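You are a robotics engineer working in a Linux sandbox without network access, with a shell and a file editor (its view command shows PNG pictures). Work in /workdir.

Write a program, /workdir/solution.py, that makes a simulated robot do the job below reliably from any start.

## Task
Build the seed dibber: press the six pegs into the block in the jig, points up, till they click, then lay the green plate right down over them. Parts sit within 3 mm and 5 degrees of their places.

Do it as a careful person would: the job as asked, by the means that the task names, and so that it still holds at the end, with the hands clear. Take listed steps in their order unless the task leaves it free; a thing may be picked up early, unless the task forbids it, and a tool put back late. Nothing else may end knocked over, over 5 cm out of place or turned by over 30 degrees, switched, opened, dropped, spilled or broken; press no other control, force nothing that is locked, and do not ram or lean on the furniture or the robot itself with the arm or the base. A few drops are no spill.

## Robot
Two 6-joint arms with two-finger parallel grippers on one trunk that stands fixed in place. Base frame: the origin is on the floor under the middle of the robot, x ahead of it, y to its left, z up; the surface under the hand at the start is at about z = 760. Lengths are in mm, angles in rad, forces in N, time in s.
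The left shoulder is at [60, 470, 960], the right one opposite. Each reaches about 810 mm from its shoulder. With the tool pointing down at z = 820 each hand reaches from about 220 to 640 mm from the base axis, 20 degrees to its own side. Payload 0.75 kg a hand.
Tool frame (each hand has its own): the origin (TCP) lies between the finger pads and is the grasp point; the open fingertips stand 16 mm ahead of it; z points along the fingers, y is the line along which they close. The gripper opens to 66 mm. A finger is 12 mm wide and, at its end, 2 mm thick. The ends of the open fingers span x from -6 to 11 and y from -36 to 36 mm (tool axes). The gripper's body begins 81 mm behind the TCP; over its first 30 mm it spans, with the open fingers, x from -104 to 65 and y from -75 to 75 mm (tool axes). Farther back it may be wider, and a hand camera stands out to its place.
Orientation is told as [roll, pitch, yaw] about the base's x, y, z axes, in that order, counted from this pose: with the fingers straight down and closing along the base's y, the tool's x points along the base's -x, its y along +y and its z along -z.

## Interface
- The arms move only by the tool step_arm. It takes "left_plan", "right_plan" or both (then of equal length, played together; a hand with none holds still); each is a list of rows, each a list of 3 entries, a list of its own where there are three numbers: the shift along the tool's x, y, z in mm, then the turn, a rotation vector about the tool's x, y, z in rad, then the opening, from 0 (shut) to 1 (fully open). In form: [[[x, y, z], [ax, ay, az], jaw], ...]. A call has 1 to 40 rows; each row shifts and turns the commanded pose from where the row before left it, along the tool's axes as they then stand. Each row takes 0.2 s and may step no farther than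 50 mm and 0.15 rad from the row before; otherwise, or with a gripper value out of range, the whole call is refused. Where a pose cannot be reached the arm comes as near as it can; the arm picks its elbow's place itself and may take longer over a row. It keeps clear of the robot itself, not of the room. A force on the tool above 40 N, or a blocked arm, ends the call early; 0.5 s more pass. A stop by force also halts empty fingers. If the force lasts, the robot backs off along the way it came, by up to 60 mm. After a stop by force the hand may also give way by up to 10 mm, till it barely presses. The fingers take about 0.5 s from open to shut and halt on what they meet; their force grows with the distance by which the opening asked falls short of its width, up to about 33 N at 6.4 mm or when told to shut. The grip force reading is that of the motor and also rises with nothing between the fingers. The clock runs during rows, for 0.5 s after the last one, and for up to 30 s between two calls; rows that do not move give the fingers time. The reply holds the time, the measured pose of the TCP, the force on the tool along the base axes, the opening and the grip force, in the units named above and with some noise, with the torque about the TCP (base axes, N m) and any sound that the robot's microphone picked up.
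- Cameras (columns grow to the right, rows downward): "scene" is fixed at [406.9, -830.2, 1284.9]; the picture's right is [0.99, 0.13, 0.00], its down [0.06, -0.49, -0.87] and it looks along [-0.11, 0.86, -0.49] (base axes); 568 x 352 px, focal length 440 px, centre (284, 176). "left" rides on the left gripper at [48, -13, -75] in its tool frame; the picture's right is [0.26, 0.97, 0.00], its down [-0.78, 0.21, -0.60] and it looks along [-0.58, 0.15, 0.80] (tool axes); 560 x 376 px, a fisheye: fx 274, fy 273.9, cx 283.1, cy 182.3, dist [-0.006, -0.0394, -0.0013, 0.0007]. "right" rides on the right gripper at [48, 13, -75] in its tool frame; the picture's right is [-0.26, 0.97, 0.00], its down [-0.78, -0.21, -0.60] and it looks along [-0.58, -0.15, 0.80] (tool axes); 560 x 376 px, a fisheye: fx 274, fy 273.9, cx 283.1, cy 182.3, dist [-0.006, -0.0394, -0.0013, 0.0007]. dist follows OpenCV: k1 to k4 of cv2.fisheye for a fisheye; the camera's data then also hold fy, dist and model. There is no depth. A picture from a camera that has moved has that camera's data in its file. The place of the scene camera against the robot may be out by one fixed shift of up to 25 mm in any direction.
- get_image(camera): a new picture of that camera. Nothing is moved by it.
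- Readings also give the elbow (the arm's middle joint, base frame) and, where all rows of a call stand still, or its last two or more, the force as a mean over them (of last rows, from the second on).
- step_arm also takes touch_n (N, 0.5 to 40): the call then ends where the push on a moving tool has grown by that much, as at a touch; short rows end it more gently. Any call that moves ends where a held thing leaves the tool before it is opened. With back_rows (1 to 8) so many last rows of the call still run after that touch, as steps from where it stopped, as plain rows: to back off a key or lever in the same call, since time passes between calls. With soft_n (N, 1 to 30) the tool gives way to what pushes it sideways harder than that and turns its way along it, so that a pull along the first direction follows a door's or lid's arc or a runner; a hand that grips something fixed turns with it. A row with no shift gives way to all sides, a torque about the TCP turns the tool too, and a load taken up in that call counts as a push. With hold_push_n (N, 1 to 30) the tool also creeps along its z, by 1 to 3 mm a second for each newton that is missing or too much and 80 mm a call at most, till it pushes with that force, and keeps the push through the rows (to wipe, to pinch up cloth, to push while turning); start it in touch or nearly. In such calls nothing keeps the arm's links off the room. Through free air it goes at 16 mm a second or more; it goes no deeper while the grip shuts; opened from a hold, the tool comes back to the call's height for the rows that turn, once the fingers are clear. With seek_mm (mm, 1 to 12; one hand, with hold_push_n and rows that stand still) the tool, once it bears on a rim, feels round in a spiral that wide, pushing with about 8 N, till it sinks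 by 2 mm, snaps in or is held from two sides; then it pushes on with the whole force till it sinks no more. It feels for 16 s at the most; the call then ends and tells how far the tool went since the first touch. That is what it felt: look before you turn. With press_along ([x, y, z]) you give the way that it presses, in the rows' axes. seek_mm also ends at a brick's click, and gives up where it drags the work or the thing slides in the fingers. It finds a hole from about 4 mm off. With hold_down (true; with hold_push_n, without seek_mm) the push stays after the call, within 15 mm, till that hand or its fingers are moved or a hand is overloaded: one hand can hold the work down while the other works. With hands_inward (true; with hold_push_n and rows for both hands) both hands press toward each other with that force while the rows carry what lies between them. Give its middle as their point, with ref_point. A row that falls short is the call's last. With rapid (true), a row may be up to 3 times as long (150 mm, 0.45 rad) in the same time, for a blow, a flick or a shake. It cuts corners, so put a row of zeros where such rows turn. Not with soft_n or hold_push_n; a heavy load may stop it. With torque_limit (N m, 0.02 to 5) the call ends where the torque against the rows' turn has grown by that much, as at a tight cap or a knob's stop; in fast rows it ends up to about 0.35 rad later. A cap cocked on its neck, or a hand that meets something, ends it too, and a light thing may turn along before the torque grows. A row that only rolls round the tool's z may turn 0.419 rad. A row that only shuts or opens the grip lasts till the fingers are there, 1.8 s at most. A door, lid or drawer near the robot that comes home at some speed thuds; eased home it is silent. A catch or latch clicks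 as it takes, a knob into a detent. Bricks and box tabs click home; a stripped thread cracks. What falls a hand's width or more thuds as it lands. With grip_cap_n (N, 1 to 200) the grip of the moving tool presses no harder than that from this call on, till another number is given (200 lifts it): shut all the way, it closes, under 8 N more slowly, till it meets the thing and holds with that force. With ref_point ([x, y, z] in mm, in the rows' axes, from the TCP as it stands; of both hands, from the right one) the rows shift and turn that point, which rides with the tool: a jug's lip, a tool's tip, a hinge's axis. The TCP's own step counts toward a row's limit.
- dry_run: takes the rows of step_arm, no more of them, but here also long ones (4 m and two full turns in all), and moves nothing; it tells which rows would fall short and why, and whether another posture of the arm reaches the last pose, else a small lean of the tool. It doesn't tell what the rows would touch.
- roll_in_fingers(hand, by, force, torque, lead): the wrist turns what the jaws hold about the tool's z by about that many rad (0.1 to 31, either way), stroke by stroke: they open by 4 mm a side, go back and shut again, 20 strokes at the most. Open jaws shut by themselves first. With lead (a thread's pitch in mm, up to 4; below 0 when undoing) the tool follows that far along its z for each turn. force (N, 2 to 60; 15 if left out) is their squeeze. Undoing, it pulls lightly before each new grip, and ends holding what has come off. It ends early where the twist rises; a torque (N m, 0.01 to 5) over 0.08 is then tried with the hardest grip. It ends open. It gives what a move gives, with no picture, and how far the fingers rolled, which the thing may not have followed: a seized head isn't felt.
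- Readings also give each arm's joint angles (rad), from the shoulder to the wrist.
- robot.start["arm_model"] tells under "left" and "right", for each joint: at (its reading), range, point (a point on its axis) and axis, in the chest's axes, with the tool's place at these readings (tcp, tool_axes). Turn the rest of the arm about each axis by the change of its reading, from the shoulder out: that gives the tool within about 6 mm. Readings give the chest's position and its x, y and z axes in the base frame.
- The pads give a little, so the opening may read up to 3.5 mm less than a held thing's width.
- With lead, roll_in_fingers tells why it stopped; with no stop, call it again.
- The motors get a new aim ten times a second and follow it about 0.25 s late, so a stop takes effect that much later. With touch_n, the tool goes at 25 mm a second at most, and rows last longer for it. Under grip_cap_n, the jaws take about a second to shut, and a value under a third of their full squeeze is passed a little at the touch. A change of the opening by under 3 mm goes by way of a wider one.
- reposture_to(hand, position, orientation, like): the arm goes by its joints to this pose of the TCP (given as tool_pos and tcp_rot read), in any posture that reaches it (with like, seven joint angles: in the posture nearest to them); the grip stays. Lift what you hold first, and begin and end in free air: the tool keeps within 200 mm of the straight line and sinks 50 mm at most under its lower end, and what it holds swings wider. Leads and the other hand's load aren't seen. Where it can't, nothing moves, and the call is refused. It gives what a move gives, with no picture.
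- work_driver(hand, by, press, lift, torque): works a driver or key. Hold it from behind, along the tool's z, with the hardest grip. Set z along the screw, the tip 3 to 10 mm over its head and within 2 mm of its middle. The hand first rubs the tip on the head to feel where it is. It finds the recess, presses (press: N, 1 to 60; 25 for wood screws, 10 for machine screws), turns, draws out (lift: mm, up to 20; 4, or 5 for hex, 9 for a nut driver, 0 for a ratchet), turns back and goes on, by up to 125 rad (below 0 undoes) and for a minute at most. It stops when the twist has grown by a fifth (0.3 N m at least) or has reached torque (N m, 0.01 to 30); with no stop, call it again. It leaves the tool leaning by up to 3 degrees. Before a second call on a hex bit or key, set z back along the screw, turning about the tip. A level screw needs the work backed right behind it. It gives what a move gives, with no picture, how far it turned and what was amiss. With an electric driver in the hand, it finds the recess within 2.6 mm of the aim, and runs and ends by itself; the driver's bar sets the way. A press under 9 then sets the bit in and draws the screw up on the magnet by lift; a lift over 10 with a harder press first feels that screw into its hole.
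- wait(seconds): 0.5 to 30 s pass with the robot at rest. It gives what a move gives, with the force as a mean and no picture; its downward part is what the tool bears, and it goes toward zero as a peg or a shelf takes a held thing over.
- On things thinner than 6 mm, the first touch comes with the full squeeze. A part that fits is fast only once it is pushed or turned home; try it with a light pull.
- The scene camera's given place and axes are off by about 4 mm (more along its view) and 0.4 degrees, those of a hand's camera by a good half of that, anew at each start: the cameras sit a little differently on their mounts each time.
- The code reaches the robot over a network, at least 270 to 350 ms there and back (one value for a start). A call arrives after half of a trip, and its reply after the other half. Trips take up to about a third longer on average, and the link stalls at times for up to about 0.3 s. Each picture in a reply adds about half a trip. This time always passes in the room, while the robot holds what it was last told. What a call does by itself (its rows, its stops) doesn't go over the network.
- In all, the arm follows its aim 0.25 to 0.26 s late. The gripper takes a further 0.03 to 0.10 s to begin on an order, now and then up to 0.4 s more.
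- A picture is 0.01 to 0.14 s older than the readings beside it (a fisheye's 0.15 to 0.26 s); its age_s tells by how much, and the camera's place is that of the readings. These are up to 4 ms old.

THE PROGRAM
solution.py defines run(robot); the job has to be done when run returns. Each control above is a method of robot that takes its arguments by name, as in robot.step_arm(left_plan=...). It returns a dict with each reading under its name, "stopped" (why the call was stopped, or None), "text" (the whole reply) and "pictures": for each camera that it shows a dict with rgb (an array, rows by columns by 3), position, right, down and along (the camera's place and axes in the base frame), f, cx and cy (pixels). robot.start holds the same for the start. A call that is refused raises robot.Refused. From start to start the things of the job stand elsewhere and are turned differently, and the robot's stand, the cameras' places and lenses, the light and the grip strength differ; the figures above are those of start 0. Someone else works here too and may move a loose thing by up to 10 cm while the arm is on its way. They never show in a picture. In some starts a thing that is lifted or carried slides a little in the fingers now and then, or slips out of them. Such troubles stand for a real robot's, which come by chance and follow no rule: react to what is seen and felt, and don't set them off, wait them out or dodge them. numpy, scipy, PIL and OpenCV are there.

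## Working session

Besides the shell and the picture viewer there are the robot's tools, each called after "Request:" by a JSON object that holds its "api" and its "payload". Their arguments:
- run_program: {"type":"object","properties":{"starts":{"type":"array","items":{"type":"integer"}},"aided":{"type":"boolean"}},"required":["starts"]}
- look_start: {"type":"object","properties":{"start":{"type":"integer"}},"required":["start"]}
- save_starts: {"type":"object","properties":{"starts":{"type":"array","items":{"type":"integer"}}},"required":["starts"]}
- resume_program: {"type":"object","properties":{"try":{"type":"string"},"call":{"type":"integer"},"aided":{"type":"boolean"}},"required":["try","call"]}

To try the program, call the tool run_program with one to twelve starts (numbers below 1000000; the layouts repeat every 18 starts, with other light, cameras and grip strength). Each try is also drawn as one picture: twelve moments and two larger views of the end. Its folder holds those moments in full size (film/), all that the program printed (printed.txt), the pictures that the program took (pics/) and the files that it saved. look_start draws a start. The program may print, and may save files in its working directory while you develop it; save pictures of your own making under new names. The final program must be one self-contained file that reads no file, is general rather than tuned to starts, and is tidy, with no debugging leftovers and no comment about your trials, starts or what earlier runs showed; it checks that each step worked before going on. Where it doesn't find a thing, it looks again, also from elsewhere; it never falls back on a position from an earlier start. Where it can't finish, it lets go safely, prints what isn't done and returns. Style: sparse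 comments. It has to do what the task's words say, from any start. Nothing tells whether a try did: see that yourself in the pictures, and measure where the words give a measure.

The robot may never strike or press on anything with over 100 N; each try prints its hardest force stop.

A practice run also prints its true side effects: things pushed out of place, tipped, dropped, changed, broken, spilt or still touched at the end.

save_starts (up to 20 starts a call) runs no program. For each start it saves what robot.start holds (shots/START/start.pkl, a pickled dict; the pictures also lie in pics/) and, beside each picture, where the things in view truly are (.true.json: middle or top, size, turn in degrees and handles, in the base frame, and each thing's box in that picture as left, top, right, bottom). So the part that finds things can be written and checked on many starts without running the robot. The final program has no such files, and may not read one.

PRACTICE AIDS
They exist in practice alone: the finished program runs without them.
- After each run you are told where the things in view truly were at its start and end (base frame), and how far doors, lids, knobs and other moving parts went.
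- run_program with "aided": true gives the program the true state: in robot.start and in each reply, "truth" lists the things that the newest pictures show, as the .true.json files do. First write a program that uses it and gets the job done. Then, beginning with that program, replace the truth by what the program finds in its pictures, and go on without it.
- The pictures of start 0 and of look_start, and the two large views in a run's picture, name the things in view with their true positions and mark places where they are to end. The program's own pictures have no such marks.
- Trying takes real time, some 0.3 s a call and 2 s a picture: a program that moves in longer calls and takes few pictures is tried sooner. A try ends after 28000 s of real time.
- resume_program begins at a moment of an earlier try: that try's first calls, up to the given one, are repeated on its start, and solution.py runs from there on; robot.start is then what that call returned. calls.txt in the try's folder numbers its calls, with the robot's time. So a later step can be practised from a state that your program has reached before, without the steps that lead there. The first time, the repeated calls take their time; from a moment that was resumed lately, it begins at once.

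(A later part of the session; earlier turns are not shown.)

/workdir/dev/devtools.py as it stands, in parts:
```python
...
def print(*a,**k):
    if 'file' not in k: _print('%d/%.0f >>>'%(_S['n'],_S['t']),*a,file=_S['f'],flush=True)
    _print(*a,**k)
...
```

```bash
cd /workdir; sed -n 1,140p solution.py; grep -n "#" solution.py; grep -n "print\|import\|sleep\|\.wait(" solution.py
```

```text
"""Builds the seed dibber: presses the six pegs into the block and lays the depth plate over them.

The hand cameras first view the holes of the block and the rack from several sides, which locates both and
calibrates the arms. Every grip and every placing is then corrected by a close view. Units are mm, rad and N.
"""
import contextlib
import copy
import functools
import itertools
import math
import re

import cv2
import numpy as np
from scipy import ndimage
from scipy.optimize import least_squares
from scipy.spatial.transform import Rotation

X, Y, Z = np.eye(3)
DOWN = np.diag([-1.0, 1.0, -1.0])


def rot(v):
    return cv2.Rodrigues(np.asarray(v, float))[0]


def rotvec(R):
    return Rotation.from_matrix(R).as_rotvec()


def unit(v):
    return v / np.linalg.norm(v, axis=-1, keepdims=True)


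def norm(v):
    return np.linalg.norm(v, axis=-1)


def pose(p=(0, 0, 0), R=np.eye(3)):
    T = np.eye(4)
    T[:3, :3], T[:3, 3] = R, p
    return T


def inv(T):
    return pose(-T[:3, :3].T @ T[:3, 3], T[:3, :3].T)


def apply(T, pts):
    return np.asarray(pts, float) @ T[:3, :3].T + T[:3, 3]


UPPER, FORE, HAND, BEND = 305.85, 300.0, 199.74, 0.19596
LINK_TO_TOOL = np.array([[0.0, 0, 1], [0, 1, 0], [-1, 0, 0]])


def chain(shoulder, q):
    """The tool's pose, and each joint's axis with a point on it."""
    R0 = rot(Z * q[0])
    elbow = shoulder + R0 @ [math.sin(q[1] + BEND), 0, math.cos(q[1] + BEND)] * UPPER
    R2 = R0 @ rot(Y * (q[1] + q[2] - math.pi / 2))
    wrist = elbow + R2[:, 0] * FORE
    R4 = R2 @ rot(X * q[3]) @ rot(Y * q[4])
    T = pose(wrist + R4[:, 0] * HAND, R4 @ rot(X * q[5]) @ LINK_TO_TOOL)
    axes = np.array([Z, R0[:, 1], R0[:, 1], R2[:, 0], R4[:, 1], R4[:, 0]])
    points = np.array([shoulder, shoulder, elbow, wrist, wrist, wrist])
    return T, axes, points


def fk(shoulder, q):
    return chain(shoulder, q)[0]


def jacobian(shoulder, q):
    T, axes, points = chain(shoulder, q)
    return np.hstack([np.cross(axes, T[:3, 3] - points), axes]).T


def ik(shoulder, T):
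    """Joint angles for one or many tool poses; the elbow comes out straight where a pose is too far."""
    shape, T = T.shape[:-2], T.reshape(-1, 4, 4)
    w = T[:, :3, 3] - HAND * T[:, :3, 2] - shoulder
    d, waist = norm(w), np.arctan2(w[:, 1], w[:, 0])
    knee = np.arccos(np.clip((d * d - UPPER ** 2 - FORE ** 2) / (2 * UPPER * FORE), -1, 1))
    upper = np.arccos(w[:, 2] / d) - np.arctan2(FORE * np.sin(knee), UPPER + FORE * np.cos(knee))
    fore = Rotation.from_euler("ZY", np.c_[waist, upper + knee - math.pi / 2]).as_matrix()
    M = fore.swapaxes(1, 2) @ T[:, :3, :3] @ LINK_TO_TOOL.T
    return np.c_[waist, upper - BEND, knee + BEND, np.arctan2(M[:, 1, 0], -M[:, 2, 0]),
                 np.arccos(np.clip(M[:, 0, 0], -1, 1)), np.arctan2(M[:, 0, 1], M[:, 0, 2])].reshape(shape + (6,))


def hand_parts(opening):
    """Both ends of each part as (z, x from, x to, y from, y to) in tool axes; the hand is mirrored in y."""
    h = opening / 2
    body = [(-50, -75, -26, 33, h, h + 30), (-72, -110, -28, 30, 0, 80), (-62, -104, 32, 71, 0, 38),
            (-80, -131, -110, -54, 0, 28), (-110, -240, -45, 45, 0, 40)]
    finger = [(16, -1.5, 8.3, h, h + 2.5), (-50, -26, 33, h, h + 27)]
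    return np.array([finger] + [[(b[0], *b[2:]), b[1:]] for b in body], float)


def slices(part):
    return np.linspace(*part, int((part[0, 0] - part[1, 0]) / 10) + 2)


@functools.cache
def hand_points(opening):
    return np.array([(x, sign * y, z) for part in hand_parts(opening) for z, x0, x1, *ys in slices(part)
                     for x in (x0, (x0 + x1) / 2, x1) for y in ys for sign in (-1, 1)])


def hand_distance(pts, opening):
    x, y, z, squares = pts[..., 0], abs(pts[..., 1]), pts[..., 2], []
    for a, b in hand_parts(opening):
        u = np.clip((z - a[0]) / (b[0] - a[0]), 0, 1)
        level, x0, x1, y0, y1 = (m + (n - m) * u for m, n in zip(a, b))
        squares.append((z - level) ** 2 + (x - np.clip(x, x0, x1)) ** 2 + (y - np.clip(y, y0, y1)) ** 2)
    return np.sqrt(np.min(squares, 0))


def read_pose(reply, side):
    return pose(reply[side + "_tool_pos"], Rotation.from_euler("xyz", reply[side + "_tcp_rot"]).as_matrix() @ DOWN)


class Lens:
    def __init__(self, pic):
        self.f = np.array([pic["f"], pic.get("fy", pic["f"])])
        self.c = np.array([pic["cx"], pic["cy"]])
        self.k = pic.get("dist")
        self.angles = np.linspace(0, 1.4, 1401)
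        self.radii = self.radius(self.angles)

    def radius(self, t):
        if self.k is None:
            return np.tan(t)
        s = t * t
        return t * (1 + s * (self.k[0] + s * (self.k[1] + s * (self.k[2] + s * self.k[3]))))

    def project(self, P):
        r = np.hypot(P[..., 0], P[..., 1]) + 1e-9
        t = np.minimum(np.arctan2(r, P[..., 2]), 1.4)
155:# Boards and calibration
513:# Seeing pegs
753:# Seeing the plate
836:# Moving an arm
1043:# The table
1085:        # The far side of the table holds other things, which aren't mapped.
1189:# Planning
1214:        # Only a lying peg may be taken off centre: it rolls to the middle as the fingers shut.
1316:        # A peg that has slid deep between the fingers can't be brought right down to the table.
1329:# The job
1332:# Depths at which a peg counts as being in its hole, after setting it down and after a light push.
1334:# Aims round a hole, x away from the shoulder. They fall a little short, as pressing drags the peg outward.
6:import contextlib
7:import copy
8:import functools
9:import itertools
10:import math
11:import re
13:import cv2
14:import numpy as np
15:from scipy import ndimage
16:from scipy.optimize import least_squares
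17:from scipy.spatial.transform import Rotation
1344:        print("Setback:", trouble if isinstance(trouble, Setback) else repr(trouble))
1655:    print("The dibber is built." if job.done else "Not done: " + "; ".join(job.undone()))
```

View /workdir/runs/034_start110/film.png

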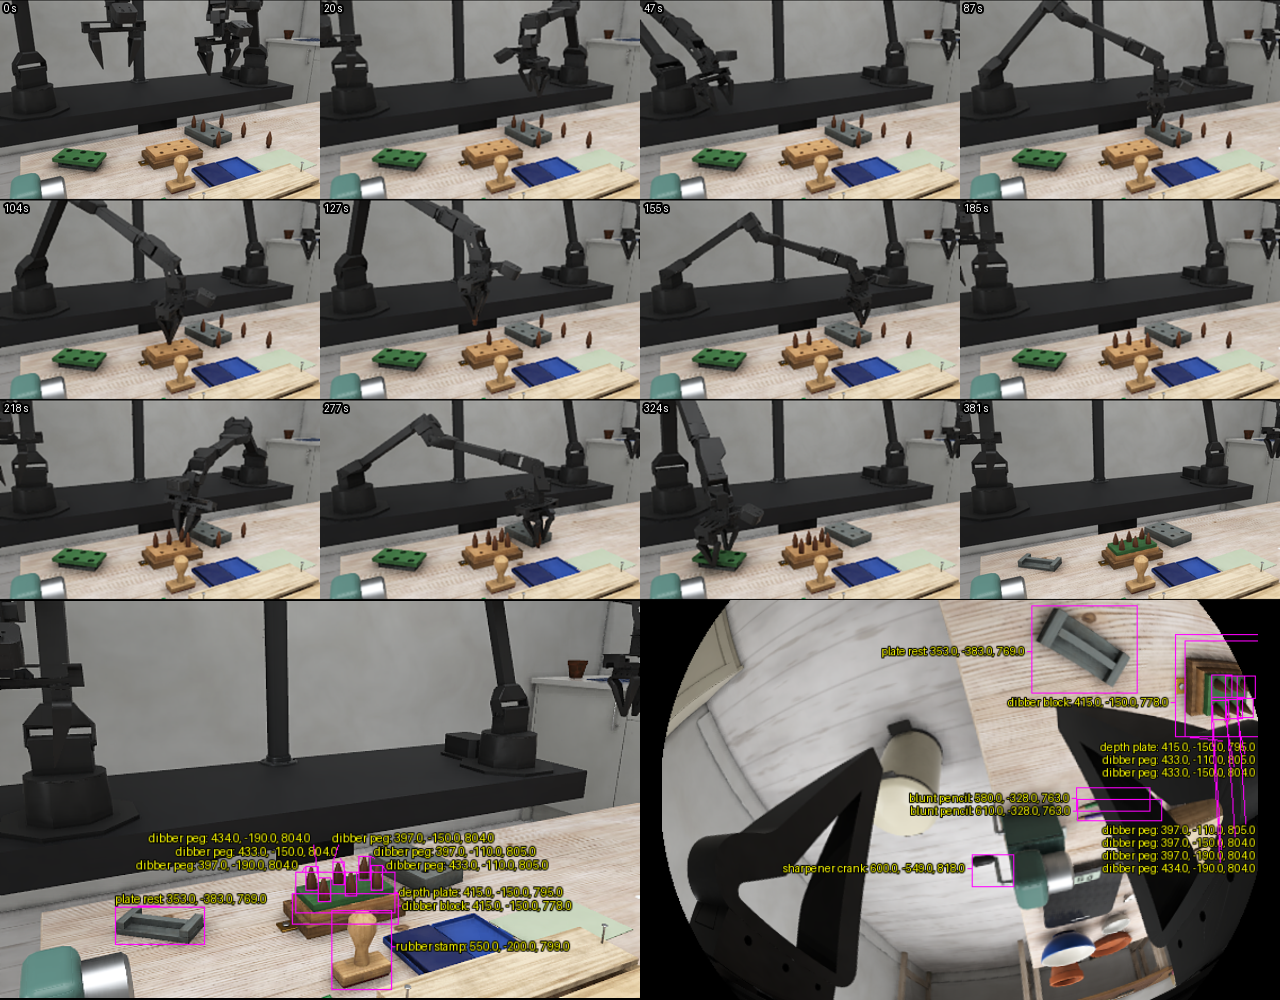

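View /workdir/runs/033_start96/film.png

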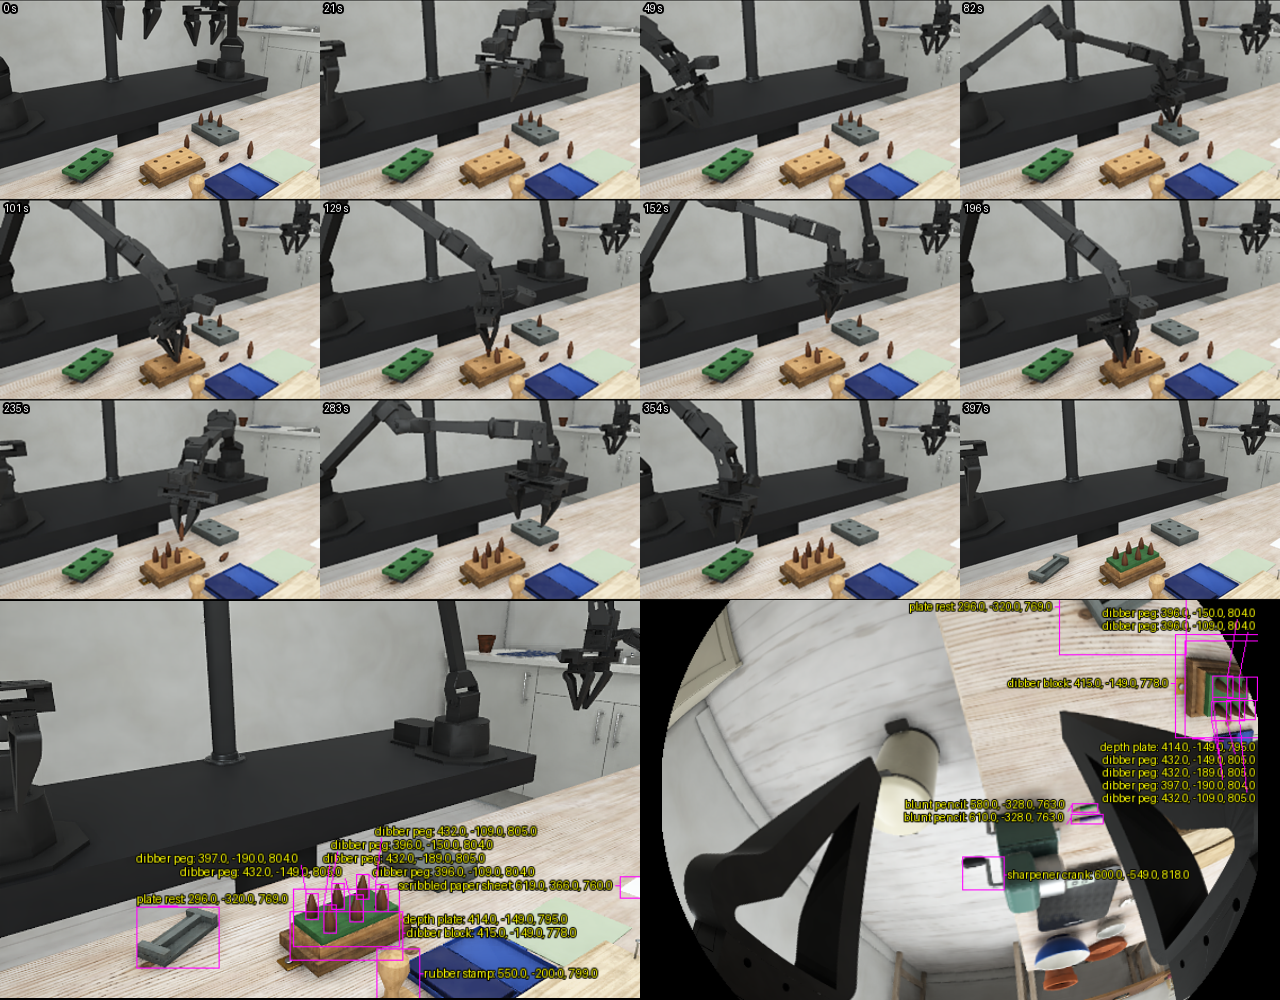

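```bash
cd /workdir/dev; python3 - <<'E'
import glob
from PIL import Image,ImageDraw
rows=[sorted(glob.glob('/workdir/runs/034_start110/pics/*.png'))[-10:], sorted(glob.glob('/workdir/runs/033_start94/pics/*.png'))[-10:]]
F=rows[0]+rows[1]
W=Image.new('RGB',(5*336,4*226))
for i,f in enumerate(F):
    m=Image.open(f).convert('RGB').resize((336,226)); ImageDraw.Draw(m).text((3,3),f.split('/')[-3][4:]+' '+f.split('/')[-1],fill=(255,0,0)); W.paste(m,(336*(i%5),226*(i//5)))
W.save('/workdir/pics/slips.png')
F=sorted(glob.glob('/workdir/runs/033_start96/pics/*.png'))
print(len(F))
F=F[14:]
W=Image.new('RGB',(6*280,188*((len(F)+5)//6)))
for i,f in enumerate(F):
    m=Image.open(f).convert('RGB').resize((280,188)); ImageDraw.Draw(m).text((3,3),f.split('/')[-1],fill=(255,0,0)); W.paste(m,(280*(i%6),188*(i//6)))
W.save('/workdir/pics/s96.png')
E
md5sum ../solution.py
```

```text
45
ac4487dce58924157ef12088d36122ae  ../solution.py
```

View /workdir/pics/slips.png

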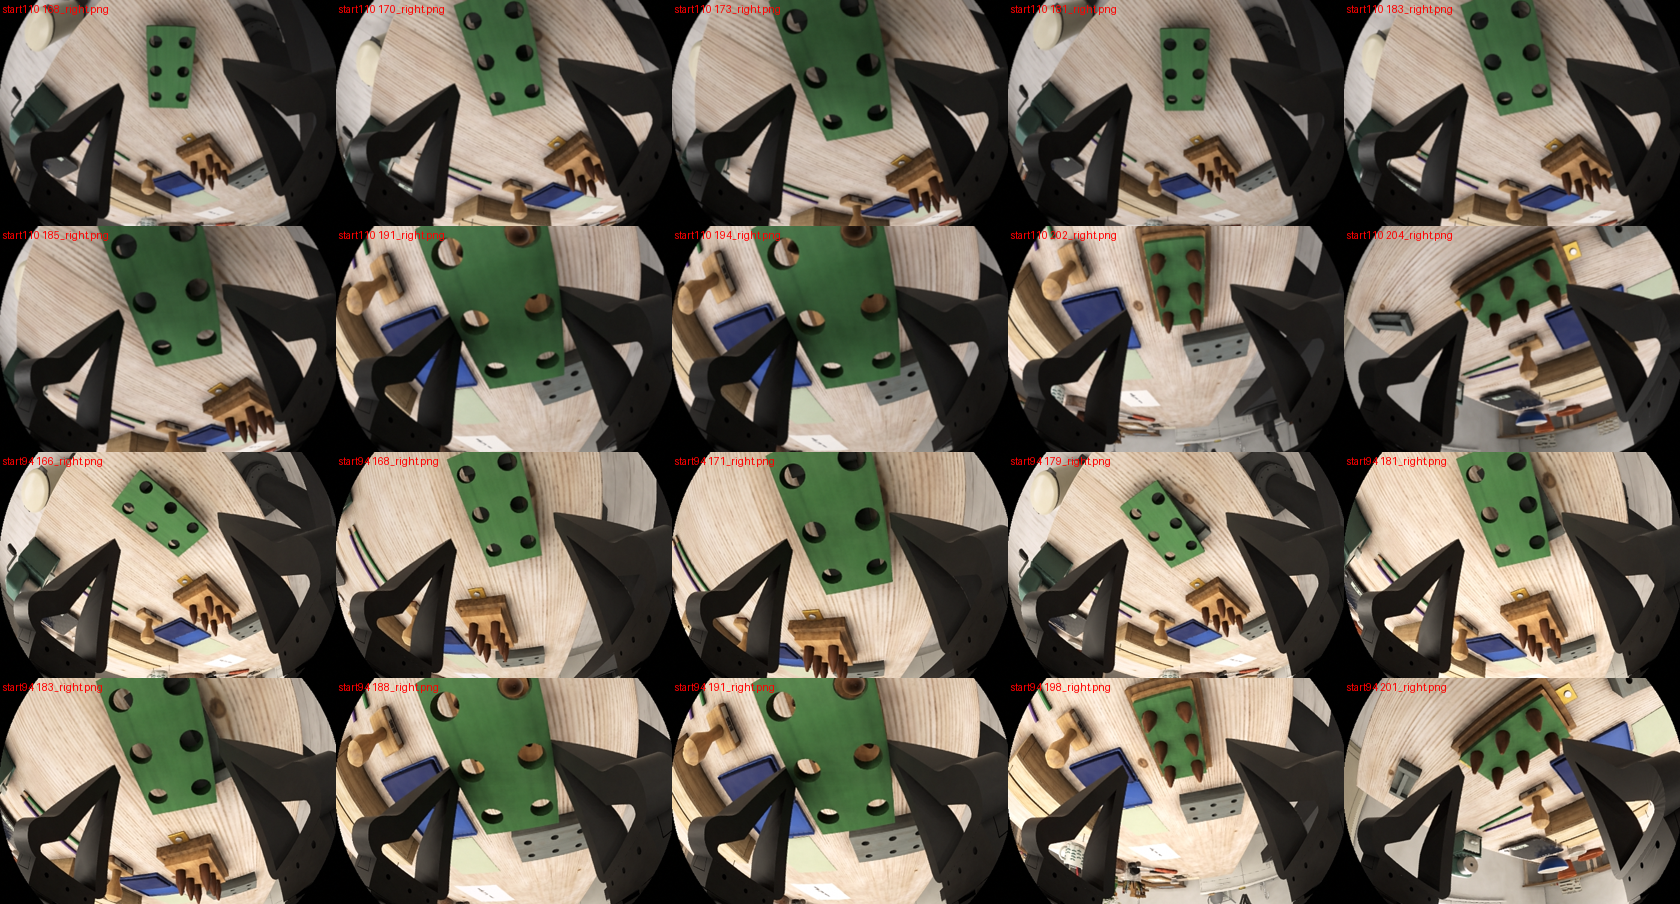

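View /workdir/pics/s96.png

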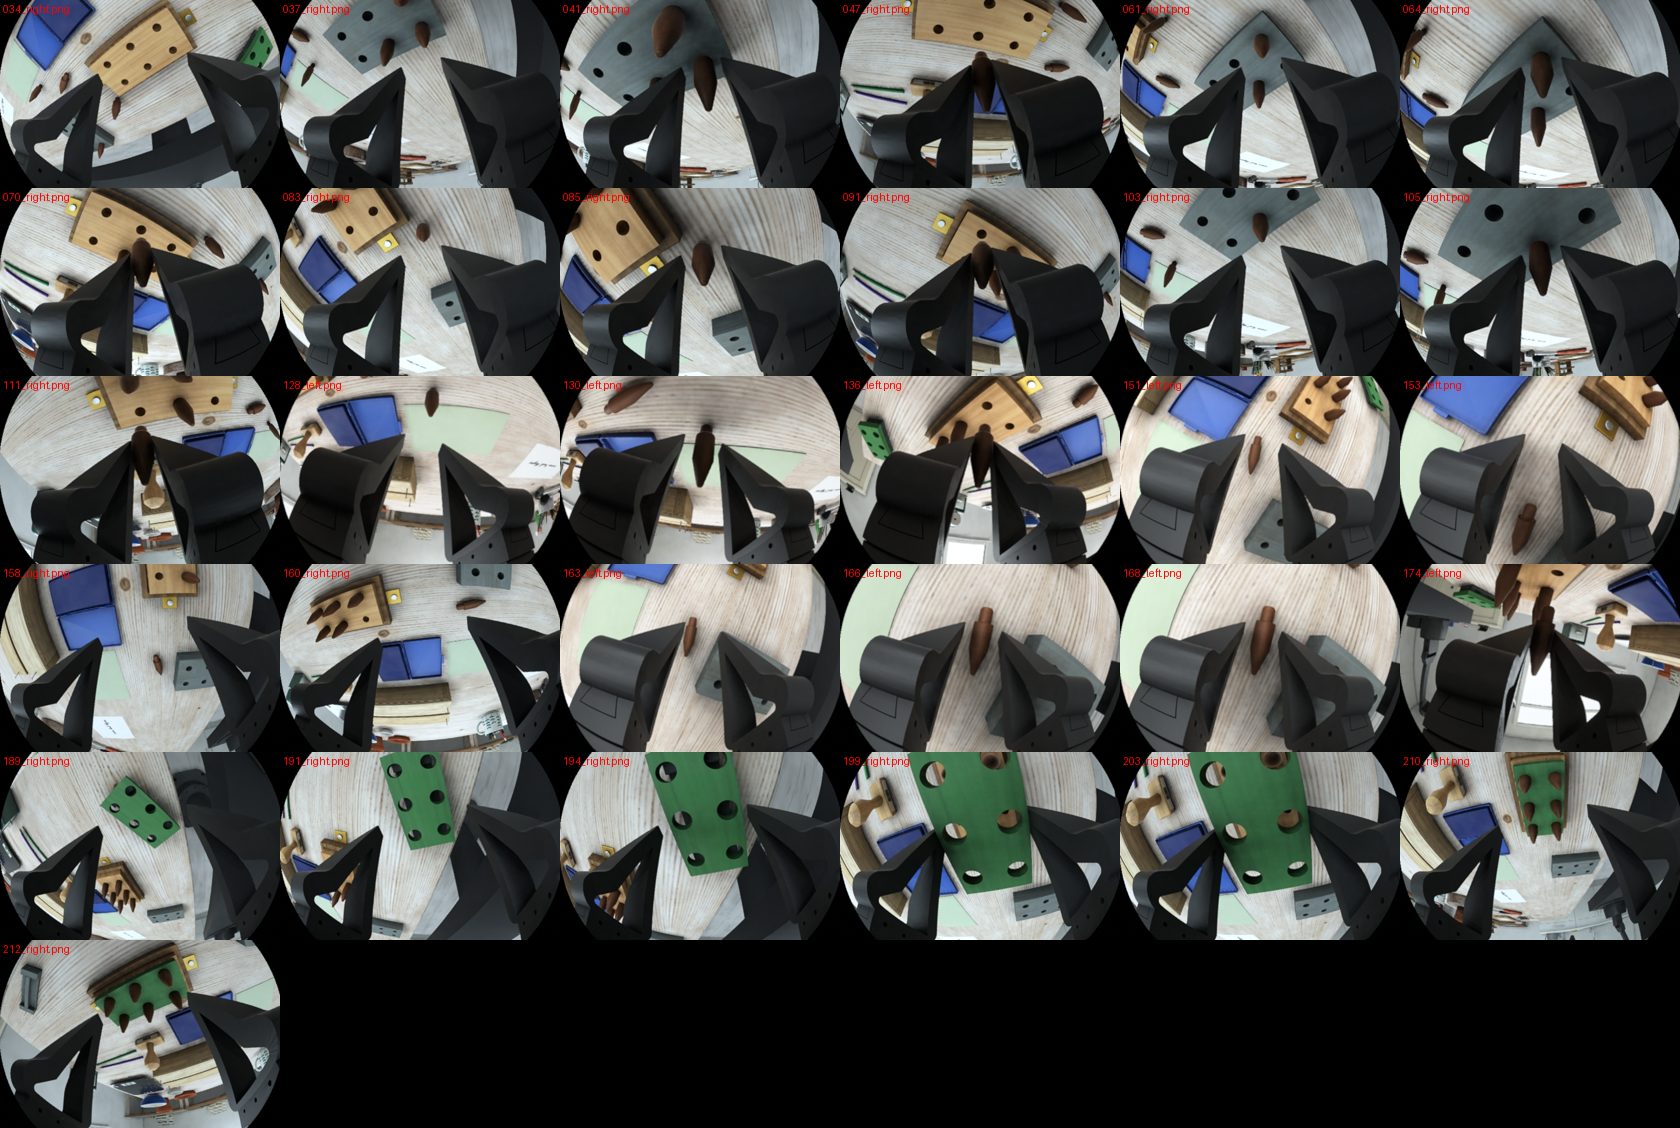

